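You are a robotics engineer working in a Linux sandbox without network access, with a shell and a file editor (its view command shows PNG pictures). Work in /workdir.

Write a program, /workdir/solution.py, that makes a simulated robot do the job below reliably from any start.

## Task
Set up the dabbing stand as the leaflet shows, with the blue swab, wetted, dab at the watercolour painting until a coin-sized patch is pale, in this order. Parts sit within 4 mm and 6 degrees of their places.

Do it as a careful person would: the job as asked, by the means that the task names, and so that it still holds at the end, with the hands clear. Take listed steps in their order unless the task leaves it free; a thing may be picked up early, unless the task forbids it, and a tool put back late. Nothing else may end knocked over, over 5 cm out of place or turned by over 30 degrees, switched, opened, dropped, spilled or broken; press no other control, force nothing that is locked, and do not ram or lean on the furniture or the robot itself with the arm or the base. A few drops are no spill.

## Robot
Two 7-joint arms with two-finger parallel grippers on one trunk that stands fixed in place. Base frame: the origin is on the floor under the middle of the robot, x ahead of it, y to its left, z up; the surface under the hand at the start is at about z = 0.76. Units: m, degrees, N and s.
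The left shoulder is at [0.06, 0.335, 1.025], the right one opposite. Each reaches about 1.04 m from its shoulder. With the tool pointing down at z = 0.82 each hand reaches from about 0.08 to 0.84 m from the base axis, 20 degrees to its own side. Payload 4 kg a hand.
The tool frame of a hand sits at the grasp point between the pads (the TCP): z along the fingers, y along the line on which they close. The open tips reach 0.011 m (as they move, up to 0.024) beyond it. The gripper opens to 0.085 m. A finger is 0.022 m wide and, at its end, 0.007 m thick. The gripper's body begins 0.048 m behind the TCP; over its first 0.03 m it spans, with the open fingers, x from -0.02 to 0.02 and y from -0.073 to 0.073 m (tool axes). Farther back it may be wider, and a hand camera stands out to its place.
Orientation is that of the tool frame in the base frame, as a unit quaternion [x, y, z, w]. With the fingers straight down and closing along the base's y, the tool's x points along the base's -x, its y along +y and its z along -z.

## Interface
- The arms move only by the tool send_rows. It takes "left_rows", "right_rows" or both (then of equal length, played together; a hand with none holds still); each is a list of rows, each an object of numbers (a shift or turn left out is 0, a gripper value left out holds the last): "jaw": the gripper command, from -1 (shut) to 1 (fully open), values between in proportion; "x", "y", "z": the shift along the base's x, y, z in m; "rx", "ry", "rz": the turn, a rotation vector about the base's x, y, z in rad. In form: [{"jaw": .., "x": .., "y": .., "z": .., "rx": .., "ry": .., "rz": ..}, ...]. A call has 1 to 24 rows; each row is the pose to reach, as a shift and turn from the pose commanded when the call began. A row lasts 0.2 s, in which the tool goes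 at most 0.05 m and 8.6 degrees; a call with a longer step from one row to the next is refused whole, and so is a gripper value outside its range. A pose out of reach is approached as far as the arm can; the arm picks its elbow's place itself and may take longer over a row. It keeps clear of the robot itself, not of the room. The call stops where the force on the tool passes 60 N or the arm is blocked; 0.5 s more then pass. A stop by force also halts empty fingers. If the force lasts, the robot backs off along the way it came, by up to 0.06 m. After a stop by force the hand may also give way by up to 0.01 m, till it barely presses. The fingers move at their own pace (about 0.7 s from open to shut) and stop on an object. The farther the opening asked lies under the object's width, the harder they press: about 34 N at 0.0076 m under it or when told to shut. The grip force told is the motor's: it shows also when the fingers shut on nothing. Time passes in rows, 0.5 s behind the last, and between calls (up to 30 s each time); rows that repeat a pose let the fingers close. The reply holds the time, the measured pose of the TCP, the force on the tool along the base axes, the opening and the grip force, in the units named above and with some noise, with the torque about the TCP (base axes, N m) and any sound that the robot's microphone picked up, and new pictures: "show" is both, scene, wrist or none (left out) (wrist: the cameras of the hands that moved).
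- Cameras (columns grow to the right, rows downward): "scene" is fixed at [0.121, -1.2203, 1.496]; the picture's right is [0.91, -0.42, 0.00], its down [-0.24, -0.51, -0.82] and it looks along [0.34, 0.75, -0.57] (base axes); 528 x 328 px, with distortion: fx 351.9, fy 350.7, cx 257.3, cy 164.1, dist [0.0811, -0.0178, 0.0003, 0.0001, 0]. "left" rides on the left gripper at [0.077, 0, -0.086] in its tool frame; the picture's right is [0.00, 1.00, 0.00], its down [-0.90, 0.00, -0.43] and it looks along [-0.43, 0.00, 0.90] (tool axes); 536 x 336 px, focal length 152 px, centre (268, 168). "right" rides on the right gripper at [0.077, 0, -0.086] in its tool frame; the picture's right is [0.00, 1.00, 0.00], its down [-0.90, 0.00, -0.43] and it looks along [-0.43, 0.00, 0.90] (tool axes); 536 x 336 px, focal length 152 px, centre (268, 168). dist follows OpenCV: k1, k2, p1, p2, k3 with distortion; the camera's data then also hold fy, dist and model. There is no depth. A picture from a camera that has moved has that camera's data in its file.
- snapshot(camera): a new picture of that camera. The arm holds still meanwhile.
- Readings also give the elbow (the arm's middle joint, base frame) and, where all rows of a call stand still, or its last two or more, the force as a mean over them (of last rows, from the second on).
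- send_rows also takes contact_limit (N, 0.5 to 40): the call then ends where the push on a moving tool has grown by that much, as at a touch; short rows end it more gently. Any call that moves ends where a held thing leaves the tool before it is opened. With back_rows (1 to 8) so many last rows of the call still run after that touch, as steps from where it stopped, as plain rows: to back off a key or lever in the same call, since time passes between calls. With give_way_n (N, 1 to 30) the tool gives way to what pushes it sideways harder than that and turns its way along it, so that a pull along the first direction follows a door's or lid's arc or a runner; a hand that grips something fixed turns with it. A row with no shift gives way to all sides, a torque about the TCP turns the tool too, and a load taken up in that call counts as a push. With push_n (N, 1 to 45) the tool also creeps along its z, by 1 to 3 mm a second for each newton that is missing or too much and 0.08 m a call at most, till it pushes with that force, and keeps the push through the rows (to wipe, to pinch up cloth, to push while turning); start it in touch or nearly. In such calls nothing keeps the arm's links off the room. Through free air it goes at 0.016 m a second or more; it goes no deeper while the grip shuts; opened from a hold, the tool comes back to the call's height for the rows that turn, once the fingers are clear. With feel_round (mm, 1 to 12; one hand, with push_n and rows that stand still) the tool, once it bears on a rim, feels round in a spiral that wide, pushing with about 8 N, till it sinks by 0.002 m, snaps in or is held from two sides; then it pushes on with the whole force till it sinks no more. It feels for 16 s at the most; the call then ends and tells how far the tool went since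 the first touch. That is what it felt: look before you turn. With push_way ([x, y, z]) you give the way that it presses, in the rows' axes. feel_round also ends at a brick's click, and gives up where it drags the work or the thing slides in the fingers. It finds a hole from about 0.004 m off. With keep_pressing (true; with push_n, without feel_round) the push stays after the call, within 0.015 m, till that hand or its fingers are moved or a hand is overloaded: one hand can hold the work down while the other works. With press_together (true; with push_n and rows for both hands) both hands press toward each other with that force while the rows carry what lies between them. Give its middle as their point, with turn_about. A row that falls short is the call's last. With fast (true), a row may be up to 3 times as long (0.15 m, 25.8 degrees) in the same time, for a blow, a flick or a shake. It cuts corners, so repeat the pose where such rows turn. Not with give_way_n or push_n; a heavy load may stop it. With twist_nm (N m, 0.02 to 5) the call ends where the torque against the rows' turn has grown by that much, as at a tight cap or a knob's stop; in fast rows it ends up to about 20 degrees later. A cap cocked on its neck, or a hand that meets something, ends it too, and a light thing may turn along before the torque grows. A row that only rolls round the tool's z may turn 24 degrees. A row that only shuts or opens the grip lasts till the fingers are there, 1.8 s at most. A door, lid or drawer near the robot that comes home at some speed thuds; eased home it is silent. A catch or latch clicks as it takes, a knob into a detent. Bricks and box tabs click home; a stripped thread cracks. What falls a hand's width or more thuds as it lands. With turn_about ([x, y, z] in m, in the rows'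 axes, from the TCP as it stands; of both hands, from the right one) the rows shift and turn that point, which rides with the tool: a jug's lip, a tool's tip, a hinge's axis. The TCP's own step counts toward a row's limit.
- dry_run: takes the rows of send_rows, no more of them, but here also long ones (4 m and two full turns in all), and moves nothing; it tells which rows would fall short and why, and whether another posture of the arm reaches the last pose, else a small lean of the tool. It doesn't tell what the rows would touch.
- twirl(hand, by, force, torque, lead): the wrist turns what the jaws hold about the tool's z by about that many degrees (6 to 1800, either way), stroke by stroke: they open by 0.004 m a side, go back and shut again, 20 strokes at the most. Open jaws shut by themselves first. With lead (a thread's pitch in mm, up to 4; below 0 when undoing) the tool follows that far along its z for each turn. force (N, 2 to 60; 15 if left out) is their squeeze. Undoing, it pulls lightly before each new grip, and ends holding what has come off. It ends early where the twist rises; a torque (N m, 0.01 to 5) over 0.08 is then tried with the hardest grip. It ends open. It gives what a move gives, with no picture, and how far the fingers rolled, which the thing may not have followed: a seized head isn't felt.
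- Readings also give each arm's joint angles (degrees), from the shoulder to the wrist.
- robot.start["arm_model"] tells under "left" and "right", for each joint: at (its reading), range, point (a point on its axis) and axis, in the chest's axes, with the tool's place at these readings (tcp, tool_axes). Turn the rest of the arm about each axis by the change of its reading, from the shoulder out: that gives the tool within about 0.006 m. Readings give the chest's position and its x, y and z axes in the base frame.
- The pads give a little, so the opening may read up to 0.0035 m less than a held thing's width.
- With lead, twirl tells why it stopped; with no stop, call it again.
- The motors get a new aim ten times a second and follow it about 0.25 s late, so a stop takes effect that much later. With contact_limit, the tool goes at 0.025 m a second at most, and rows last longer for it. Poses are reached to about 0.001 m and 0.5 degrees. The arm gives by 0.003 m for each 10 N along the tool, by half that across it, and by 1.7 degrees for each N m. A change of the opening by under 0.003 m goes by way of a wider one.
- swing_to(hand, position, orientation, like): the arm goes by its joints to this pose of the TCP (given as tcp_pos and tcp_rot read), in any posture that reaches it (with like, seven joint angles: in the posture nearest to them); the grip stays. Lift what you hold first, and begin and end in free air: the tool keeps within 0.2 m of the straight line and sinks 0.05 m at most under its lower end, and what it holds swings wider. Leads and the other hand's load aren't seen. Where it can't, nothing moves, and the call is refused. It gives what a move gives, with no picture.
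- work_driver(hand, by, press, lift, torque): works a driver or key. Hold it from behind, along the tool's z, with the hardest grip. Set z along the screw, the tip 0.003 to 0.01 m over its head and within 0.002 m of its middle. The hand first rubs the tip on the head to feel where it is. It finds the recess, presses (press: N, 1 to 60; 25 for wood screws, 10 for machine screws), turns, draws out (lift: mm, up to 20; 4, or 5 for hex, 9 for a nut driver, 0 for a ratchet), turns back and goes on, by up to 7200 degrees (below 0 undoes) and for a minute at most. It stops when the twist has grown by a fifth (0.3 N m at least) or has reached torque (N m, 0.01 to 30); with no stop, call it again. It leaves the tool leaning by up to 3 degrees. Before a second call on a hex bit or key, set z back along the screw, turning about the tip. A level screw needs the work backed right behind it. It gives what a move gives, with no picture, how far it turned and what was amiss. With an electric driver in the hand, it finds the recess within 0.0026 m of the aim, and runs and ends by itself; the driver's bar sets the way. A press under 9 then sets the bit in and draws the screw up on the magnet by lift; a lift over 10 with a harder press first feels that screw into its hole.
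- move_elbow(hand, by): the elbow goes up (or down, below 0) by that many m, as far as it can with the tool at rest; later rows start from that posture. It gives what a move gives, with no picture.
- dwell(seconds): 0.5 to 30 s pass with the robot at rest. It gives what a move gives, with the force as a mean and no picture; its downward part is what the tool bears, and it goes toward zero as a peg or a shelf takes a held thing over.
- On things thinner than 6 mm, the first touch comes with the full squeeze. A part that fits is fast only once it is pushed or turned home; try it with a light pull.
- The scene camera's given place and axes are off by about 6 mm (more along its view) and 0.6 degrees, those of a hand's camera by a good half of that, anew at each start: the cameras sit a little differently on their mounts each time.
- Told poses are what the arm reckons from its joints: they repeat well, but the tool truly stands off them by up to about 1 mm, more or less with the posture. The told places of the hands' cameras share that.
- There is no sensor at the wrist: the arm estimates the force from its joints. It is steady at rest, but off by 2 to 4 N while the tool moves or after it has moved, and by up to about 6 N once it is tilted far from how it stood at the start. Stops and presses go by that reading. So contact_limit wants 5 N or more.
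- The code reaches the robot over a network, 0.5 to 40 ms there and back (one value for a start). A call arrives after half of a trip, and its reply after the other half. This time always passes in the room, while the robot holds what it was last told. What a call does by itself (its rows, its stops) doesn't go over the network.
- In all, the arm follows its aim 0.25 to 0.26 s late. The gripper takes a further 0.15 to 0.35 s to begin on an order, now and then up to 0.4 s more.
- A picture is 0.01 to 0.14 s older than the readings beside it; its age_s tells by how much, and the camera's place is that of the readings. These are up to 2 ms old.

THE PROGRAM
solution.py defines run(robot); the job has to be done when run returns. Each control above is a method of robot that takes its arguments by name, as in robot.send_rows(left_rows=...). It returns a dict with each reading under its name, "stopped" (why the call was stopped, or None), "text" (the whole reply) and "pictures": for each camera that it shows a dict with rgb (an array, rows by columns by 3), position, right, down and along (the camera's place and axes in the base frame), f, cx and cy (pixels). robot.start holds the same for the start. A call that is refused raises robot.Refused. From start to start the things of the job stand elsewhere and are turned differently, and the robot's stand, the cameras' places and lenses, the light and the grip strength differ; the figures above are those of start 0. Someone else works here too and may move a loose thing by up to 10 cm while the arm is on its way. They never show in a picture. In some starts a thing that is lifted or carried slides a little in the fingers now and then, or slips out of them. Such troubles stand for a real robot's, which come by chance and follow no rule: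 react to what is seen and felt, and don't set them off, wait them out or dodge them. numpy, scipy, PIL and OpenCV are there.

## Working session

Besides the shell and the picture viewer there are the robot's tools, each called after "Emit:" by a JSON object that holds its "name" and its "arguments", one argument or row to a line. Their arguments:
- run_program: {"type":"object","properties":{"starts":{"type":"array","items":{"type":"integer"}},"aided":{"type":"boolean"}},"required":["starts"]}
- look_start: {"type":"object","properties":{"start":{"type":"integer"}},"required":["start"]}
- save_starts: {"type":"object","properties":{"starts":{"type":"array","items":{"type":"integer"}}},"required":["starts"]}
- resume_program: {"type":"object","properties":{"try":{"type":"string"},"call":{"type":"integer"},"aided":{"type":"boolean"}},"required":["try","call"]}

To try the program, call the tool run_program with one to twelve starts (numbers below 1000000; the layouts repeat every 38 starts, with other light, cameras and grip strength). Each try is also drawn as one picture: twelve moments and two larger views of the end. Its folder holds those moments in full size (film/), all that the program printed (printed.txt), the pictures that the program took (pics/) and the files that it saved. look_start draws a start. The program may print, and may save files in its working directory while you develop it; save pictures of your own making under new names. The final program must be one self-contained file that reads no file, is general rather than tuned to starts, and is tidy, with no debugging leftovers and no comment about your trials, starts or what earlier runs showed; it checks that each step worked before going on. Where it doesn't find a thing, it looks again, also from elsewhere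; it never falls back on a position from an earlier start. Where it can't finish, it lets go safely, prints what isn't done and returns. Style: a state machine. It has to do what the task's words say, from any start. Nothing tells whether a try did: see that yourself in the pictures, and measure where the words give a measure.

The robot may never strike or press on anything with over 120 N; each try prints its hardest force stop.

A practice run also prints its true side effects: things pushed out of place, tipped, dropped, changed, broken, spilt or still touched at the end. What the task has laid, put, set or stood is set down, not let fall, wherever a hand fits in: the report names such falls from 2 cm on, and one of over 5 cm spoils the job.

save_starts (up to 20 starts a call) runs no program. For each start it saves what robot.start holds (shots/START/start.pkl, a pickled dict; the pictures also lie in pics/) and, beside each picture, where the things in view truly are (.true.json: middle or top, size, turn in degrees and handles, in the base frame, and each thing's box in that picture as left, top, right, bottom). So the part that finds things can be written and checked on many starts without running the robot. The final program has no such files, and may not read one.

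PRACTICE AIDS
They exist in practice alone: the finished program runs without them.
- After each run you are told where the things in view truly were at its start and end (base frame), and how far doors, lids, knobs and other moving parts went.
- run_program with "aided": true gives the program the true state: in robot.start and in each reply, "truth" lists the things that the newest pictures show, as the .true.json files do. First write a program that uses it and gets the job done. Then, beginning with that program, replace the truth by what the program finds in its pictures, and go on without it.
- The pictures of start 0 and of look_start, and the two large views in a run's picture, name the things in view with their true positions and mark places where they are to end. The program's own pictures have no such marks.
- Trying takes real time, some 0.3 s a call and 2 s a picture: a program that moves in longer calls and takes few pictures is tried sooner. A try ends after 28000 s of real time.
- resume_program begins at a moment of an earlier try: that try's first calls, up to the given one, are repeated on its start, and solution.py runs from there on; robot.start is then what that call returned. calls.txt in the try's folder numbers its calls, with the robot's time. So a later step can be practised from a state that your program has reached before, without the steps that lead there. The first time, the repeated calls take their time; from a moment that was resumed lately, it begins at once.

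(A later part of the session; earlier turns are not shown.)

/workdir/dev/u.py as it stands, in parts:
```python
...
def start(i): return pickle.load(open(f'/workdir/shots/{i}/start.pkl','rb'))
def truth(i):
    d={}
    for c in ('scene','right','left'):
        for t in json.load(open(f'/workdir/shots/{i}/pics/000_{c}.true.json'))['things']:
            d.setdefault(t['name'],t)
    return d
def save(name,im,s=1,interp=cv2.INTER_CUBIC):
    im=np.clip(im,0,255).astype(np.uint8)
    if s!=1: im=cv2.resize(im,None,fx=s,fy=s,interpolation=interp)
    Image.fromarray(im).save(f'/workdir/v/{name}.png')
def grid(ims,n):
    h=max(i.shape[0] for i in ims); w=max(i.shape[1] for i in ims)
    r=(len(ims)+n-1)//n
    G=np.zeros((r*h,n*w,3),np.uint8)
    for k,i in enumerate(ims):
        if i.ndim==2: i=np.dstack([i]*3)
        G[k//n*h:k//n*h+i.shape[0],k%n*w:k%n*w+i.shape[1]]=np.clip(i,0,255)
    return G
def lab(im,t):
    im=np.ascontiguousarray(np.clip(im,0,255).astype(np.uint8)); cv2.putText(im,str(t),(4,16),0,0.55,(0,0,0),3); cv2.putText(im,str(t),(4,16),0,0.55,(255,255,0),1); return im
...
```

View /workdir/v/a.png

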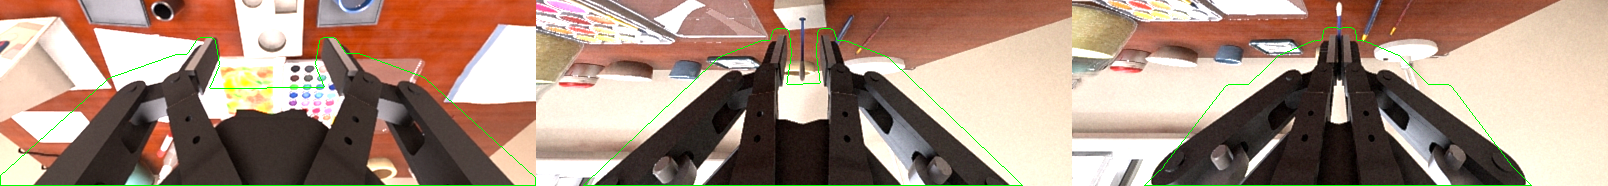

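```bash
cd /workdir; ls; ls dev; ls runs | head -50
```

```text
dev
pics
runs
shots
solution.py
start0
v
cmp.py
cmp2.py
cmp3.py
e1.py
e2.py
e3.py
e4.py
e5.py
e6.py
e7.py
e8.py
e9.py
keys.py
t1.py
t2.py
u.py
vis.py
xdab.py
xlib.py
xlib2.py
003_start0
004_start0
005_start0
006_start0
007_start0
008_start0
009_start0
011_start114
011_start152
011_start38
011_start76
013_start0
013_start114
013_start152
013_start190
013_start228
013_start38
013_start76
```

```bash
cd /workdir/dev; for f in u.py xlib.py xlib2.py xdab.py vis.py; do echo "#### $f"; cat $f; done
```

```text
#### u.py
import pickle, json, numpy as np, cv2
from PIL import Image
def start(i): return pickle.load(open(f'/workdir/shots/{i}/start.pkl','rb'))
def truth(i):
    d={}
    for c in ('scene','right','left'):
        for t in json.load(open(f'/workdir/shots/{i}/pics/000_{c}.true.json'))['things']:
            d.setdefault(t['name'],t)
    return d
def save(name,im,s=1,interp=cv2.INTER_CUBIC):
    im=np.clip(im,0,255).astype(np.uint8)
    if s!=1: im=cv2.resize(im,None,fx=s,fy=s,interpolation=interp)
    Image.fromarray(im).save(f'/workdir/v/{name}.png')
def grid(ims,n):
    h=max(i.shape[0] for i in ims); w=max(i.shape[1] for i in ims)
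    r=(len(ims)+n-1)//n
    G=np.zeros((r*h,n*w,3),np.uint8)
    for k,i in enumerate(ims):
        if i.ndim==2: i=np.dstack([i]*3)
        G[k//n*h:k//n*h+i.shape[0],k%n*w:k%n*w+i.shape[1]]=np.clip(i,0,255)
    return G
def lab(im,t):
    im=np.ascontiguousarray(np.clip(im,0,255).astype(np.uint8)); cv2.putText(im,str(t),(4,16),0,0.55,(0,0,0),3); cv2.putText(im,str(t),(4,16),0,0.55,(255,255,0),1); return im
def proj(p,P):
    d=np.asarray(P,float)-p['position']
    z=d@p['along']
    return np.stack([p['cx']+p['f']*(d@p['right'])/z, p['cy']+p['f']*(d@p['down'])/z],-1)
def ortho(p,c,yaw,z,w,h,res):
    a=np.radians(yaw); ex=np.array([np.cos(a),np.sin(a),0]); ey=np.array([-np.sin(a),np.cos(a),0])
    xs=(np.arange(int(w/res))+.5)*res-w/2; ys=-((np.arange(int(h/res))+.5)*res-h/2)
    P=np.array([c[0],c[1],z])+xs[None,:,None]*ex+ys[:,None,None]*ey
    uv=proj(p,P).astype(np.float32)
    return cv2.remap(np.asarray(p['rgb']),uv[...,0],uv[...,1],cv2.INTER_CUBIC)
def load(run):
    import glob
    return pickle.load(open(sorted(glob.glob(f'/workdir/runs/{run}*/log.pkl'))[-1],'rb'))
#### xlib.py
import math, pickle, time
import numpy as np, cv2
from scipy.spatial.transform import Rotation as Rot
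R0=np.diag([-1.,1.,-1.])
def ori(yaw,tilt=0.,az=None):
    az=yaw if az is None else az
    ax=np.array([math.sin(math.radians(az)),-math.cos(math.radians(az)),0])
    return Rot.from_rotvec(ax*math.radians(tilt)).as_matrix()@Rot.from_euler('z',yaw,degrees=True).as_matrix()@R0
class X:
    def __init__(s,robot):
        s.r=robot; s.last=robot.start; s.log=[]
        s.T={}
        s.note(robot.start,'start')
    def note(s,o,tag):
        if 'left_tcp_pos' in o: s.last=o
        for t in o.get('truth',[]) or []:
            if isinstance(t,dict): s.T[t['name']]=t
        if o.get('pictures'): s.log.append((tag,o))
        return o
    def dump(s): pickle.dump(s.log,open('log.pkl','wb'))
    def pos(s,h): return np.array(s.last[h+'_tcp_pos'])
    def rot(s,h): return Rot.from_quat(s.last[h+'_tcp_rot']).as_matrix()
    def send(s,h,rows,tag='',**k):
        o=s.r.send_rows(**{h+'_rows':rows},**k); s.note(o,tag)
        if o['stopped']: print('   STOP',tag,o['stopped'])
        return o
    def move(s,h,p=None,R=None,jaw=None,v=0.04,w=7.,hold=0,tag='',**k):
        p0=s.pos(h);R_=s.rot(h)
        d=np.zeros(3) if p is None else np.array(p)-p0
        rv=np.zeros(3) if R is None else Rot.from_matrix(R@R_.T).as_rotvec()
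        n=max(1,math.ceil(max(np.linalg.norm(d)/v,np.degrees(np.linalg.norm(rv))/w)))
        fr=[(i+1)/n for i in range(n)]+[1.]*hold
        b=0.
        while fr:
            ch,fr=fr[:24],fr[24:]
            rows=[]
            for f in ch:
                q=dict(zip(('x','y','z','rx','ry','rz'),map(float,np.r_[d,rv]*(f-b))))
                if jaw is not None: q['jaw']=jaw
                rows.append(q)
            kk=dict(k)
            if fr: kk.pop('show',None)
            o=s.send(h,rows,tag,**kk); b=ch[-1]
            if o['stopped']: break
        return o
    def snap(s,c,tag=''):
        return s.note(s.r.snapshot(camera=c),tag)
    def st(s,h,tag=''):
        o=s.last
        print(tag,'t=%.1f'%o['clock'],o[h+'_tcp_pos'],'F',o[h+'_contact_force'],'w',o[h+'_grip_width'],o[h+'_grasp_force'],'q',o[h+'_joint angles'])
#### xlib2.py
class X2(X):
    def __init__(s,robot):
        X.__init__(s,robot)
        s.cp={h:X.pos(s,h) for h in('left','right')}; s.cr={h:X.rot(s,h) for h in('left','right')}
    def pos(s,h): return s.cp[h].copy()
    def rot(s,h): return s.cr[h].copy()
    def mz(s,h='left'): return s.last[h+'_tcp_pos'][2]
    def send(s,h,rows,tag='',**k):
        o=X.send(s,h,rows,tag,**k); r=rows[-1]
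        if o['stopped']: s.cp[h]=X.pos(s,h); s.cr[h]=X.rot(s,h)
        else:
            s.cp[h]=s.cp[h]+[r.get(a,0.) for a in 'xyz']; s.cr[h]=Rot.from_rotvec([r.get('r'+a,0.) for a in 'xyz']).as_matrix()@s.cr[h]
        return o
#### xdab.py
class D:
    def __init__(s,x):
        s.x=x; s.R=ori(-38,35); s.zc=None
    def tcp(s,foot,R=None):
        R=s.R if R is None else R
        return np.array(foot)+[0,0,0.040]-R[:,2]*0.023+R[:,0]*0.002
    def look(s,tag):
        x=s.x
        x.move('left',[0.62,0.05,0.92],s.R)
        x.move('right',[0.765,-0.15,0.80],ori(0,0),hold=1,show='wrist',tag=tag)
        x.move('right',[0.55,-0.35,0.95],ori(0,0))
    def wet(s,cup=(0.464,0.027,0.766),hold=5):
        x=s.x; c=np.array(cup)
        x.move('left',s.tcp(c+[0,0,0.075]),s.R)
        x.move('left',s.tcp(c+[0,0,0.020]),s.R,v=0.015,hold=hold)
        x.move('left',s.tcp(c+[0,0,0.075]),s.R,v=0.015)
    def goto(s,px,py):
        x=s.x; p=s.tcp([px,py,0.80]); x.move('left',p,s.R)
        p=s.tcp([px,py,0.765])
        if s.zc: p[2]=s.zc+0.002
        x.move('left',p,s.R,v=0.012,hold=2); x.move('left',p,s.R,hold=2)
    def find(s):
        x=s.x; z0=x.pos('left')[2]; c=0; zs=[z0]; out=[]
        for k in range(30):
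            o=x.send('left',[{'z':-0.00025},{'z':-0.0005}]); c+=0.0005
            zs.append(x.pos('left')[2]); out.append('%.1f/%.1f'%((zs[-1]-z0+c)*1000,o['left_contact_force'][2]))
            if len(zs)>3 and zs[-4]-zs[-1]<0.00045: break
        print(' '.join(out))
        s.zc=zs[-1]; lag=zs[-1]-z0+c
        x.send('left',[{'z':lag+0.002}]*3); print('after back',x.pos('left')[2]-s.zc)
    def up(s): s.x.move('left',s.x.pos('left')+[0,0,0.05])
    def dabs(s,n,depth,hold=2,off=(0,0)):
        one=[{'z':-0.0015}]+[{'z':-0.002-depth}]*hold+[{'z':0.}]*2
        rows=one*n; m=(24//len(one))*len(one)
        while rows: s.x.send('left',rows[:m]); rows=rows[m:]
    def shift(s,dx,dy): s.x.send('left',[{'x':dx,'y':dy}]*2)
    def grid(s,pts,depth,H=0.003):
        for i in range(0,len(pts),4):
            rows=[]; b=s.cur.copy()
            for p in pts[i:i+4]:
                q={'x':float(p[0]-b[0]),'y':float(p[1]-b[1])}
                rows+=[{**q,'z':z} for z in (0.,-H+0.0007,-H-depth,-H-depth,-H+0.001,0.)]
            s.cur=np.array(p); s.x.send('left',rows)
def hexpts(pitch,rad):
    P=[(pitch*(i+j/2),pitch*j*0.866) for j in range(-5,6) for i in (range(-6,7) if j%2 else range(6,-7,-1))]
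    return [p for p in P if math.hypot(*p)<=rad]
#### vis.py
import math
import cv2
import numpy as np
from scipy.spatial.transform import Rotation

UP = np.array([0.0, 0.0, 1.0])


def turn(vector):
    return Rotation.from_rotvec(vector).as_matrix()


def about_z(degrees):
    return turn(UP * math.radians(degrees))


def box_corners(xs, ys, zs):
    return np.array([(x, y, z) for x in xs for y in ys for z in zs])


def tip_reach(width):
    """How far the fingertips reach beyond the TCP at this opening."""
    return 0.024 - 0.013 * (width / 0.085) ** 2.5


class View:
    def __init__(self, reply, hand, mount):
        picture = reply["pictures"][hand]
        self.rgb = np.asarray(picture["rgb"], np.float32)
        self.told_place = np.array(picture["position"], float)
        self.told_axes = np.array([picture[k] for k in ("right", "down", "along")], float).T
        self.focal = picture["f"]
        self.centre = np.array([picture["cx"], picture["cy"]], float) - 0.5
        self.tcp = np.array(reply[hand + "_tcp_pos"], float)
        self.tool = Rotation.from_quat(reply[hand + "_tcp_rot"]).as_matrix()
        self.width = reply[hand + "_grip_width"]
        self.set_mount(mount)
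        self.free = self.beside_gripper()

    def set_mount(self, mount):
        self.place = self.told_place + self.told_axes @ mount[:3]
        self.axes = self.told_axes @ turn(mount[3:6])
        self.f = self.focal * (1 + mount[6])

    def project(self, points):
        local = (points - self.place) @ self.axes
        return self.centre + self.f * local[..., :2] / np.maximum(local[..., 2:], 0.005)

    def cover(self, mask, points, grow=0):
        hull = cv2.convexHull(np.clip(self.project(points), -4000, 4000).round().astype(np.int32))
        cv2.fillConvexPoly(mask, hull, 0)
        if grow:
            cv2.polylines(mask, [hull], True, 0, 2 * grow + 1)

    def beside_gripper(self):
        mask = np.ones(self.rgb.shape[:2], np.uint8)
        half, tip = self.width / 2, tip_reach(self.width)
        pieces = [box_corners((-0.03, 0.03), (-0.04, 0.04), (-0.07, -0.048))]
        for side in (-1, 1):
            pieces.append(box_corners((-0.011, 0.011), (side * half, side * (half + 0.008)), (tip - 0.04, tip)))
            pieces.append(np.vstack([
                box_corners((-0.014, 0.014), (side * (half + 0.003), side * (half + 0.014)), (tip - 0.022,)),
                box_corners((-0.02, 0.02), (side * half, side * (half + 0.03)), (tip - 0.045,)),
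                box_corners((-0.02, 0.02), (side * 0.01, side * (0.05 + half / 2)), (-0.075,))]))
        for piece in pieces:
            self.cover(mask, self.tcp + piece @ self.tool.T, 3)
        return mask

    def sample(self, image, pixels, how=cv2.INTER_LINEAR):
        flat = pixels.reshape(-1, pixels.shape[-2], 2).astype(np.float32)
        values = cv2.remap(image, flat[..., 0], flat[..., 1], how, borderValue=0)
        return values.reshape(pixels.shape[:-1] + image.shape[2:])
```

```bash
cd /workdir/dev; cat t2.py; echo ------; cat e9.py; echo -----; cat keys.py; echo ----; cat ../shots/0/pics/000_right.true.json | head -c 5000
```

```text
from u import *
from vis import *
from scipy.optimize import least_squares
def rect(cx,cy,a,b,step=0.005,m=0.003,n=None):
    P=[];N=[]
    for (ux,uy,l,d),k in zip(((1,0,a,b),(0,1,b,a),(-1,0,a,b),(0,-1,b,a)),n):
        s=np.linspace(-l+m,l-m,k); P.append(np.c_[cx+ux*s+uy*d,cy+uy*s-ux*d]); N.append(np.tile([uy,-ux],(k,1)))
    return np.vstack(P),np.vstack(N)
def circ(cx,cy,r,n):
    a=np.arange(n)*2*np.pi/n; N=np.c_[np.cos(a),np.sin(a)]; return N*r+[cx,cy],N
def model(g):
    parts=[rect(0,0,.122,.056,n=(48,22,48,22)),circ(g[0],g[1],g[2],32),circ(g[3],g[4],g[5],32),circ(g[6],g[7],g[8],22),rect(g[9],g[10],g[11],g[12],n=(12,7,12,7))]
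    P=np.vstack([p for p,n in parts]); N=np.vstack([n*(1 if i==0 else -1) for i,(p,n) in enumerate(parts)])
    return np.c_[P,0*P[:,0]],np.c_[N,0*P[:,0]]
L=load('003'); V=[View(o,'right',np.zeros(7)) for t,o in L if t.startswith('stand')]
x=np.r_[np.zeros(7),0.473,-0.0995,0.784,4.0,0., -0.084,0,.0265,.084,0,.0265,0,-.028,.0175,0,.025,.0305,.0185,np.zeros(3*len(V))]
sig=np.r_[[.01]*3,[.02]*3,.03,1,1,1e-5,10,1,[1]*13,[0.0003]*(3*len(V))]; x0=x.copy()
def pr(x,i):
    v=V[i]; v.set_mount(x[:7]); P,N=model(x[12:25]); R=about_z(x[10]); W=P@R.T+x[7:10]+x[25+3*i:28+3*i]; T=np.cross(UP,N)@R.T
    p=v.project(W); t=v.project(W+T*1e-4)-p; n=np.c_[t[:,1],-t[:,0]]; n/=np.linalg.norm(n,axis=1)[:,None]
    n*=np.sign(((v.project(W+N@R.T*1e-4)-p)*n).sum(1))[:,None]
    return p,n
for reach in (8,4,2,2,1.5):
    M=[]
    for i,v in enumerate(V):
        p,n=pr(x,i); s=np.arange(-reach-1,reach+1.01,0.25); pix=p[:,None]+s[None,:,None]*n[:,None]
        g=v.sample(v.rgb[...,1:].mean(2),pix,cv2.INTER_CUBIC); ok=v.sample(v.free,pix,cv2.INTER_NEAREST).min(1)>0
        d=(g[:,:-4]-g[:,4:]); k=d[:,1:-1].argmax(1)+1; r=np.arange(len(p)); a,b,c=d[r,k-1],d[r,k],d[r,k+1]
        off=s[k+2]+0.25*0.5*(a-c)/np.minimum(a-2*b+c,-1e-6); ok&=(b>5)&(b>=a)&(b>=c)
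        M.append((p+off[:,None]*n,n,ok))
    def res(x,parts=False):
        o=[(((pr(x,i)[0]-e)*n).sum(1)+x[11])[ok] for i,(e,n,ok) in enumerate(M)]
        return o if parts else np.r_[np.concatenate(o),(x-x0)/sig*0.3]
    x=least_squares(res,x,loss='cauchy',f_scale=max(0.3,reach/6),x_scale='jac').x
    print(reach,[round(float(np.median(abs(r))),3) for r in res(x,True)])
np.set_printoptions(suppress=True,precision=2,linewidth=150)
print('mount mm',x[:3]*1e3,'deg',np.degrees(x[3:6]),'f%',x[6]*100); print('stand',x[7:10]*1e3,x[10],'bias',x[11]); print(x[12:25]*1e3); print(x[25:].reshape(-1,3).T*1e3)
------
def run(robot):
    x=X2(robot); d=D(x)
    key=KEYS[robot.start['left_tcp_pos'][0]]
    try:
        x.move('right',[0.55,-0.35,0.95],ori(0,0))
        R=ori(0,35); z=R[:,2]
        g=d.tcp([0.780,0.289,0.766],R)
        x.move('left',[0.6,0.3,0.95],R)
        x.move('left',g-z*0.05,R,jaw=-0.3)
        x.move('left',g,R,v=0.01,hold=1)
        o=x.send('left',[{'jaw':-1}]*2); w=o['left_grip_width']
        x.move('left',g+[0,0,0.04],R,v=0.01,show='wrist',tag='lift')
        x.move('left',g+[-0.05,-0.05,0.09],R)
        d.look('l0')
        B=np.array([0.464,0.027,0.766])
        def rinse(n=3,show=None):
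            k={'show':'wrist'} if show else {}
            x.move('left',d.tcp(B+[0,0,0.075]),d.R,v=0.048,tag='dirty',**k)
            one=[{'z':-0.055},{'z':-0.055,'y':0.011},{'z':-0.055,'y':-0.011},{'z':-0.055},{'z':-0.032},{'z':-0.032}]
            x.send('left',[{'z':-0.03}]+one*n+[{'z':0.}],tag='clean',**k)
        def over(px,py,h=0.003):
            p=d.tcp([px,py,0.79]); x.move('left',p,d.R,v=0.048); p[2]=zc+h; x.move('left',p,d.R,v=0.012)
        def dabs(n,depth,hold=2):
            one=[{'z':-0.0023}]+[{'z':-0.003-depth}]*hold+[{'z':-0.002},{'z':0.}]
            rows=one*n; m=(24//len(one))*len(one)
            while rows: x.send('left',rows[:m]); rows=rows[m:]
        rinse(1); zc=0.8184; over(0.790,-0.195)
        x.move('left',x.pos('left')-[0,0,0.0045],v=0.001,hold=1); zc=x.mz(); print(key,'w',w,'stall',zc)
        d.up()
        if key[0]=='s':
            dep={'s08':0.0008,'s04':0.0004,'s15':0.0015}[key]
            ns=(7,8,9,10,11) if key=='s15' else (9,11,13,16,20)
            spots=[(0.735,-0.145),(0.750,-0.145),(0.765,-0.145),(0.742,-0.130),(0.757,-0.130)]
            for p,n in zip(spots,ns):
                rinse(1); over(*p); dabs(n,dep); d.up()
        else:
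            a=float(key[1:])/1000/math.sqrt(7)
            P={k:[] for k in range(7)}
            for i in range(-9,10):
                for j in range(-9,10):
                    p=(a*(i+j/2),a*j*0.866)
                    if math.hypot(*p)<0.0127: P[(i+3*j)%7].append(p)
            print(key,sum(map(len,P.values())))
            for k in range(7):
                rest=P[k]; an=k*2.4; cur=(0.02*math.cos(an),0.02*math.sin(an)); tour=[]
                while rest:
                    cur=min(rest,key=lambda p:math.dist(p,cur)); rest.remove(cur); tour.append(cur)
                rinse(3,show=k in(1,2,6)); over(0.752+tour[0][0],-0.137+tour[0][1]); d.cur=np.array(tour[0]); d.grid(tour,0.0008); d.up()
                if k==3: d.look('h')
        d.look('l1')
    finally: x.dump()
-----
KEYS={0.4397: 's08', 0.5039: 's04', 0.4438: 's15', 0.5085: 'p8.0', 0.4376: 'p7.2', 0.4979: 'p6.5', 0.4305: 'p5.8'}
----
{"time_s": 0.0, "things": [{"name": "stone dabbing stand", "centre": [0.473, -0.099, 0.772], "size": [0.244, 0.112, 0.024], "yaw": 4.0, "tilt": 0, "foot_top_z": [0.76, 0.784], "box": [298, 48, 367, 176]}, {"name": "pink blotting block", "centre": [0.309, -0.175, 0.774], "size": [0.06, 0.036, 0.028], "yaw": 93.0, "tilt": 0, "foot_top_z": [0.76, 0.788], "box": [278, 0, 318, 39]}, {"name": "yellow rinse cup", "centre": [0.322, -0.268, 0.782], "size": [0.052, 0.052, 0.044], "yaw": 142.0, "tilt": 0, "foot_top_z": [0.76, 0.804], "box": [222, 1, 257, 52]}, {"name": "blue water cup", "centre": [0.464, 0.027, 0.788], "size": [0.052, 0.052, 0.044], "yaw": 136.0, "tilt": 0, "foot_top_z": [0.766, 0.81], "box": [372, 103, 415, 133]}, {"name": "black swab pot", "centre": [0.491, -0.27, 0.78], "size": [0.034, 0.034, 0.04], "yaw": -53.0, "tilt": 0, "foot_top_z": [0.76, 0.8], "box": [237, 122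, 255, 141]}, {"name": "blue swab", "centre": [0.78, 0.289, 0.803], "size": [0.005, 0.005, 0.074], "yaw": -79.0, "tilt": 0, "foot_top_z": [0.766, 0.84], "box": [442, 229, 466, 247]}, {"name": "watercolour painting", "centre": [0.729, -0.222, 0.761], "corners": [[0.83, -0.37, 0.76], [0.83, -0.073, 0.76], [0.627, -0.073, 0.76], [0.627, -0.37, 0.76]], "top_z": 0.763, "own_corners": [[0.627, -0.073, 0.76], [0.627, -0.37, 0.76], [0.83, -0.37, 0.76], [0.83, -0.073, 0.76]], "lies_open": 1.0, "box": [255, 181, 325, 235]}, {"name": "bottom strip of masking tape", "centre": [0.627, -0.156, 0.76], "corners": [[0.639, -0.245, 0.761], [0.638, -0.065, 0.76], [0.615, -0.065, 0.76], [0.615, -0.246, 0.76]], "top_z": 0.762, "own_corners": [[0.615, -0.065, 0.76], [0.615, -0.246, 0.76], [0.639, -0.245, 0.761], [0.638, -0.065, 0.76]], "lies_open": 1.0, "box": [264, 177, 325, 185]}, {"name": "yellow cup board", "centre": [0.439, -0.378, 0.765], "size": [0.11, 0.19, 0.01], "yaw": -94.0, "tilt": 0, "foot_top_z": [0.76, 0.77], "box": [156, 46, 224, 150]}, {"name": "blue cup board", "centre": [0.439, 0.041, 0.765], "size": [0.11, 0.19, 0.01], "yaw": -87.0, "tilt": 0, "foot_top_z": [0.76, 0.77], "box": [358, 44, 443, 149]}, {"name": "folded paper towel", "centre": [0.643, -0.338, 0.763], "corners": [[0.743, -0.359, 0.772], [0.685, -0.276, 0.764], [0.56, -0.323, 0.763], [0.638, -0.433, 0.761]], "top_z": 0.772, "own_corners": [[0.567, -0.391, 0.761], [0.638, -0.433, 0.761], [0.636, -0.432, 0.761], [0.566, -0.39, 0.761]], "lies_open": 0.35, "box": [191, 157, 250, 217]}, {"name": "used cotton swab", "centre": [0.699, -0.111, 0.765], "size": [0.074, 0.005, 0.005], "yaw": -62.0, "tilt": 1, "foot_top_z": [0.762, 0.768], "box": [296, 198, 321, 209]}, {"name": "pencil sketch of a flower", "centre": [0.706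, -0.366, 0.76], "corners": [[0.869, -0.279, 0.76], [0.578, -0.236, 0.76], [0.545, -0.448, 0.76], [0.83, -0.497, 0.76]], "top_z": 0.762, "own_corners": [[0.578, -0.236, 0.76], [0.545, -0.448, 0.76], [0.83, -0.497, 0.76], [0.869, -0.279, 0.76]], "lies_open": 1.0, "box": [176, 152, 263, 243]}, {"name": "left strip of masking tape", "centre": [0.744, -0.076, 0.761], "corners": [[0.867, -0.086, 0.76], [0.876, -0.063, 0.76], [0.616, -0.064, 0.76], [0.616, -0.089, 0.76]], "top_z": 0.762, "own_corners": [[0.616, -0.064, 0.76], [0.616, -0.089, 0.76], [0.867, -0.086, 0.76], [0.876, -0.063, 0.76]], "lies_open": 1.0, "box": [311, 177, 329, 245]}, {"name": "watercolour paint box", "centre": [0.753, 0.009, 0.767], "size": [0.148, 0.264, 0.013], "yaw": -89.0, "tilt": 0, "foot_top_z": [0.76, 0.773], "box": [317, 179, 385, 250]}, {"name": "paint box lid", "centre": [0.75, 0.161, 0.763], "handles": [[0.748, 0.235, 0.767]], "moves": "turns", "axis": [-1.0, -0.02, 0.0], "pivot": [0.752, 0.084, 0.771], "now": 180.0, "shut_open": [0.0, 180.0], "box": [371, 178, 444, 235]}]}
```

View /workdir/start0/pics/000_scene.png

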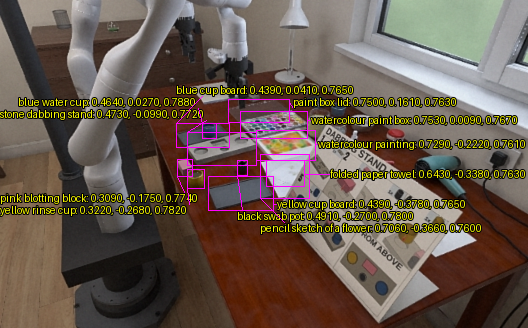

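View /workdir/start0/pics/000_right.png

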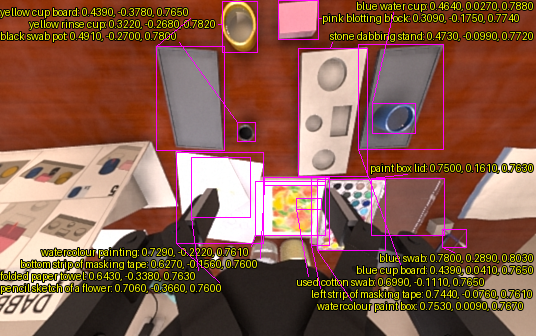

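```bash
cd /workdir/dev; cat > t3.py <<'E'
from u import *
ims=[lab(np.asarray(start(i)['pictures']['right']['rgb'])[:230,80:500],i) for i in range(0,20)]
save('a',grid(ims,4))
for i in range(38):
    T=truth(i); s=start(i)
    f=lambda n:('%5.3f %6.3f %3d'%(T[n]['centre'][0],T[n]['centre'][1],round((T[n]['foot_top_z'][0]-.76)*1000))) if n in T else '     --         '
    st=T['stone dabbing stand']
    print('%2d'%i,'S %5.3f %6.3f %4d'%(*st['centre'][:2],st['yaw']),'|B',f('pink blotting block'),'%4d'%T['pink blotting block']['yaw'] if 'pink blotting block' in T else '','|P',f('black swab pot'),'|Y',f('yellow rinse cup'),'|W',f('blue water cup'))
E
python3 t3.py
```

```text
 0 S 0.473 -0.099    4 |B 0.309 -0.175   0   93 |P 0.491 -0.270   0 |Y 0.322 -0.268   0 |W 0.464  0.027   6
 1 S 0.357 -0.095   -5 |B 0.308 -0.247   0  -47 |P 0.291  0.029   0 |Y 0.387 -0.401   6 |W 0.476  0.110   6
 2 S 0.479 -0.144  -92 |B 0.318 -0.174   0   32 |P 0.352 -0.071   0 |Y 0.329 -0.267   0 |W 0.452  0.106   6
 3 S 0.380 -0.044 -178 |B 0.425 -0.161   0   99 |P 0.268 -0.188   0 |Y 0.381 -0.333   6 |W 0.381  0.141   6
 4 S 0.405 -0.059 -106 |B 0.411 -0.375   0  -72 |P 0.398  0.127   6 |Y 0.443 -0.261   6 |W 0.472  0.170   6
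 5 S 0.422 -0.049  -85 |B 0.340 -0.279   6 -121 |P 0.380  0.329   0 |Y 0.284 -0.076   0 |W 0.459  0.163   6
 6 S 0.430 -0.210  -86 |B 0.289 -0.239   0    7 |P 0.387  0.104   6 |Y 0.357 -0.436   6 |W 0.489  0.034   6
 7 S 0.480 -0.223  -92 |B 0.346 -0.441   6   39 |P 0.349 -0.197   0 |Y 0.352 -0.296   0 |W 0.448 -0.003   6
 8 S 0.418 -0.109  150 |B 0.348 -0.444   0   79 |P 0.479  0.171   0 |Y 0.481 -0.487   0 |W 0.496  0.091   6
 9 S 0.431 -0.099  -23 |B 0.417 -0.468   0   -9 |P 0.448  0.182   0 |Y 0.387 -0.334   6 |W 0.508  0.083   6
10 S 0.364 -0.107 -121 |B 0.342 -0.332   6   92 |P 0.263  0.079   0 |Y 0.432 -0.319   6 |W 0.410  0.161   6
11 S 0.424  0.011  -90 |B 0.289  0.080   0  178 |P 0.258  0.150   0 |Y 0.286 -0.097   0 |W 0.470  0.187   6
12 S 0.431 -0.046  -16 |B 0.309 -0.230   0  153 |P 0.455 -0.206   0 |Y 0.420 -0.426   0 |W 0.483  0.160   6
13 S 0.487 -0.102  -90 |B 0.373 -0.200   0 -115 |P 0.373  0.058   0 |Y 0.359 -0.087   0 |W 0.478  0.142   6
14 S 0.389 -0.090  -87 |B 0.270 -0.184   0  101 |P 0.258 -0.103   0 |Y 0.368 -0.522   0 |W 0.410  0.165   6
15 S 0.471 -0.054  -87 |B 0.333 -0.063   0  -40 |P 0.342  0.123   0 |Y 0.311 -0.189   0 |W 0.525  0.167   6
16 S 0.433 -0.113  -78 |B 0.390 -0.451   0  -85 |P 0.401  0.078   6 |Y 0.295 -0.195   0 |W 0.457  0.121   6
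17 S 0.416 -0.049  151 |B 0.465 -0.273   6  -89 |P 0.488  0.302   0 |Y 0.297 -0.257   0 |W 0.513  0.159   6
18 S 0.388 -0.085  -14 |B 0.281 -0.224   0 -173 |P 0.267  0.032   0 |Y 0.387 -0.321   6 |W 0.423  0.150   6
19 S 0.428  0.001  -81 |B 0.277 -0.041   0   12 |P 0.298  0.079   0 |Y 0.349 -0.236   6 |W 0.464  0.218   6
20 S 0.425 -0.061  -99 |B 0.301 -0.018   0   75 |P 0.371  0.223   0 |Y 0.399 -0.405   0 |W 0.468  0.215   6
21 S 0.462 -0.186  101 |B 0.293 -0.371   0    5 |P 0.323 -0.296   0 |Y 0.503 -0.403   6 |W 0.515  0.054   6
22 S 0.429 -0.053 -100 |B 0.410 -0.307   6 -107 |P 0.389  0.320   0 |Y 0.308 -0.162   0 |W 0.416  0.138   6
23 S 0.425 -0.048  -94 |B 0.286 -0.089   0  -22 |P 0.272  0.022   0 |Y 0.307 -0.171   0 |W 0.401  0.175   6
24 S 0.411 -0.169   16 |B 0.317 -0.313   0  155 |P 0.330  0.119   0 |Y 0.333 -0.453   6 |W 0.397  0.023   6
25 S 0.428 -0.208  -95 |B 0.275 -0.239   0  150 |P 0.438  0.160   0 |Y 0.299 -0.411   6 |W 0.400  0.042   6
26 S 0.355  0.006  120 |B 0.319 -0.229   6   88 |P 0.447  0.387   0 |Y 0.420 -0.223   6 |W 0.430  0.224   6
27 S 0.476 -0.195  -80 |B 0.338 -0.300   0  171 |P 0.333  0.113   0 |Y 0.305 -0.052   0 |W 0.504  0.034   6
28 S 0.487 -0.160  -95 |B 0.362 -0.026   0  147 |P 0.412  0.061   6 |Y 0.346 -0.253   0 |W 0.519  0.107   6
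29 S 0.374 -0.019    3 |B 0.329 -0.211   0  -35 |P 0.405  0.263   0 |Y 0.362 -0.130   0 |W 0.460  0.124   6
30 S 0.440 -0.159 -105 |B 0.445 -0.397   6   11 |P 0.308 -0.206   0 |Y 0.314 -0.387  -1 |W 0.510  0.073   6
31 S 0.380 -0.035  169 |B 0.349 -0.188   0  105 |P 0.455  0.215   0 |Y 0.412 -0.498   0 |W 0.472  0.135   6
32 S 0.411 -0.096  120 |B 0.294 -0.341   0   -1 |P 0.413  0.271   0 |Y 0.398 -0.418   0 |W 0.443  0.159   6
33 S 0.405 -0.092  176 |B 0.390 -0.211   0  -79 |P 0.313  0.049   0 |Y 0.435 -0.424   0 |W 0.499  0.094   6
34 S 0.462 -0.103  -80 |B 0.500 -0.339   6 -118 |P 0.339 -0.085   0 |Y 0.339 -0.223   0 |W 0.458  0.151   6
35 S 0.465 -0.040    6 |B 0.386 -0.282   6  -27 |P 0.344  0.107   0 |Y 0.412 -0.166   0 |W 0.487  0.167   6
36 S 0.456 -0.108  -98 |B 0.400 -0.507   0    7 |P 0.307 -0.134   0 |Y 0.495 -0.454   0 |W 0.476  0.145   6
37 S 0.430 -0.154    8 |B 0.355 -0.463   0   -9 |P 0.435  0.191   0 |Y 0.408 -0.281   0 |W 0.512  0.083   6
```

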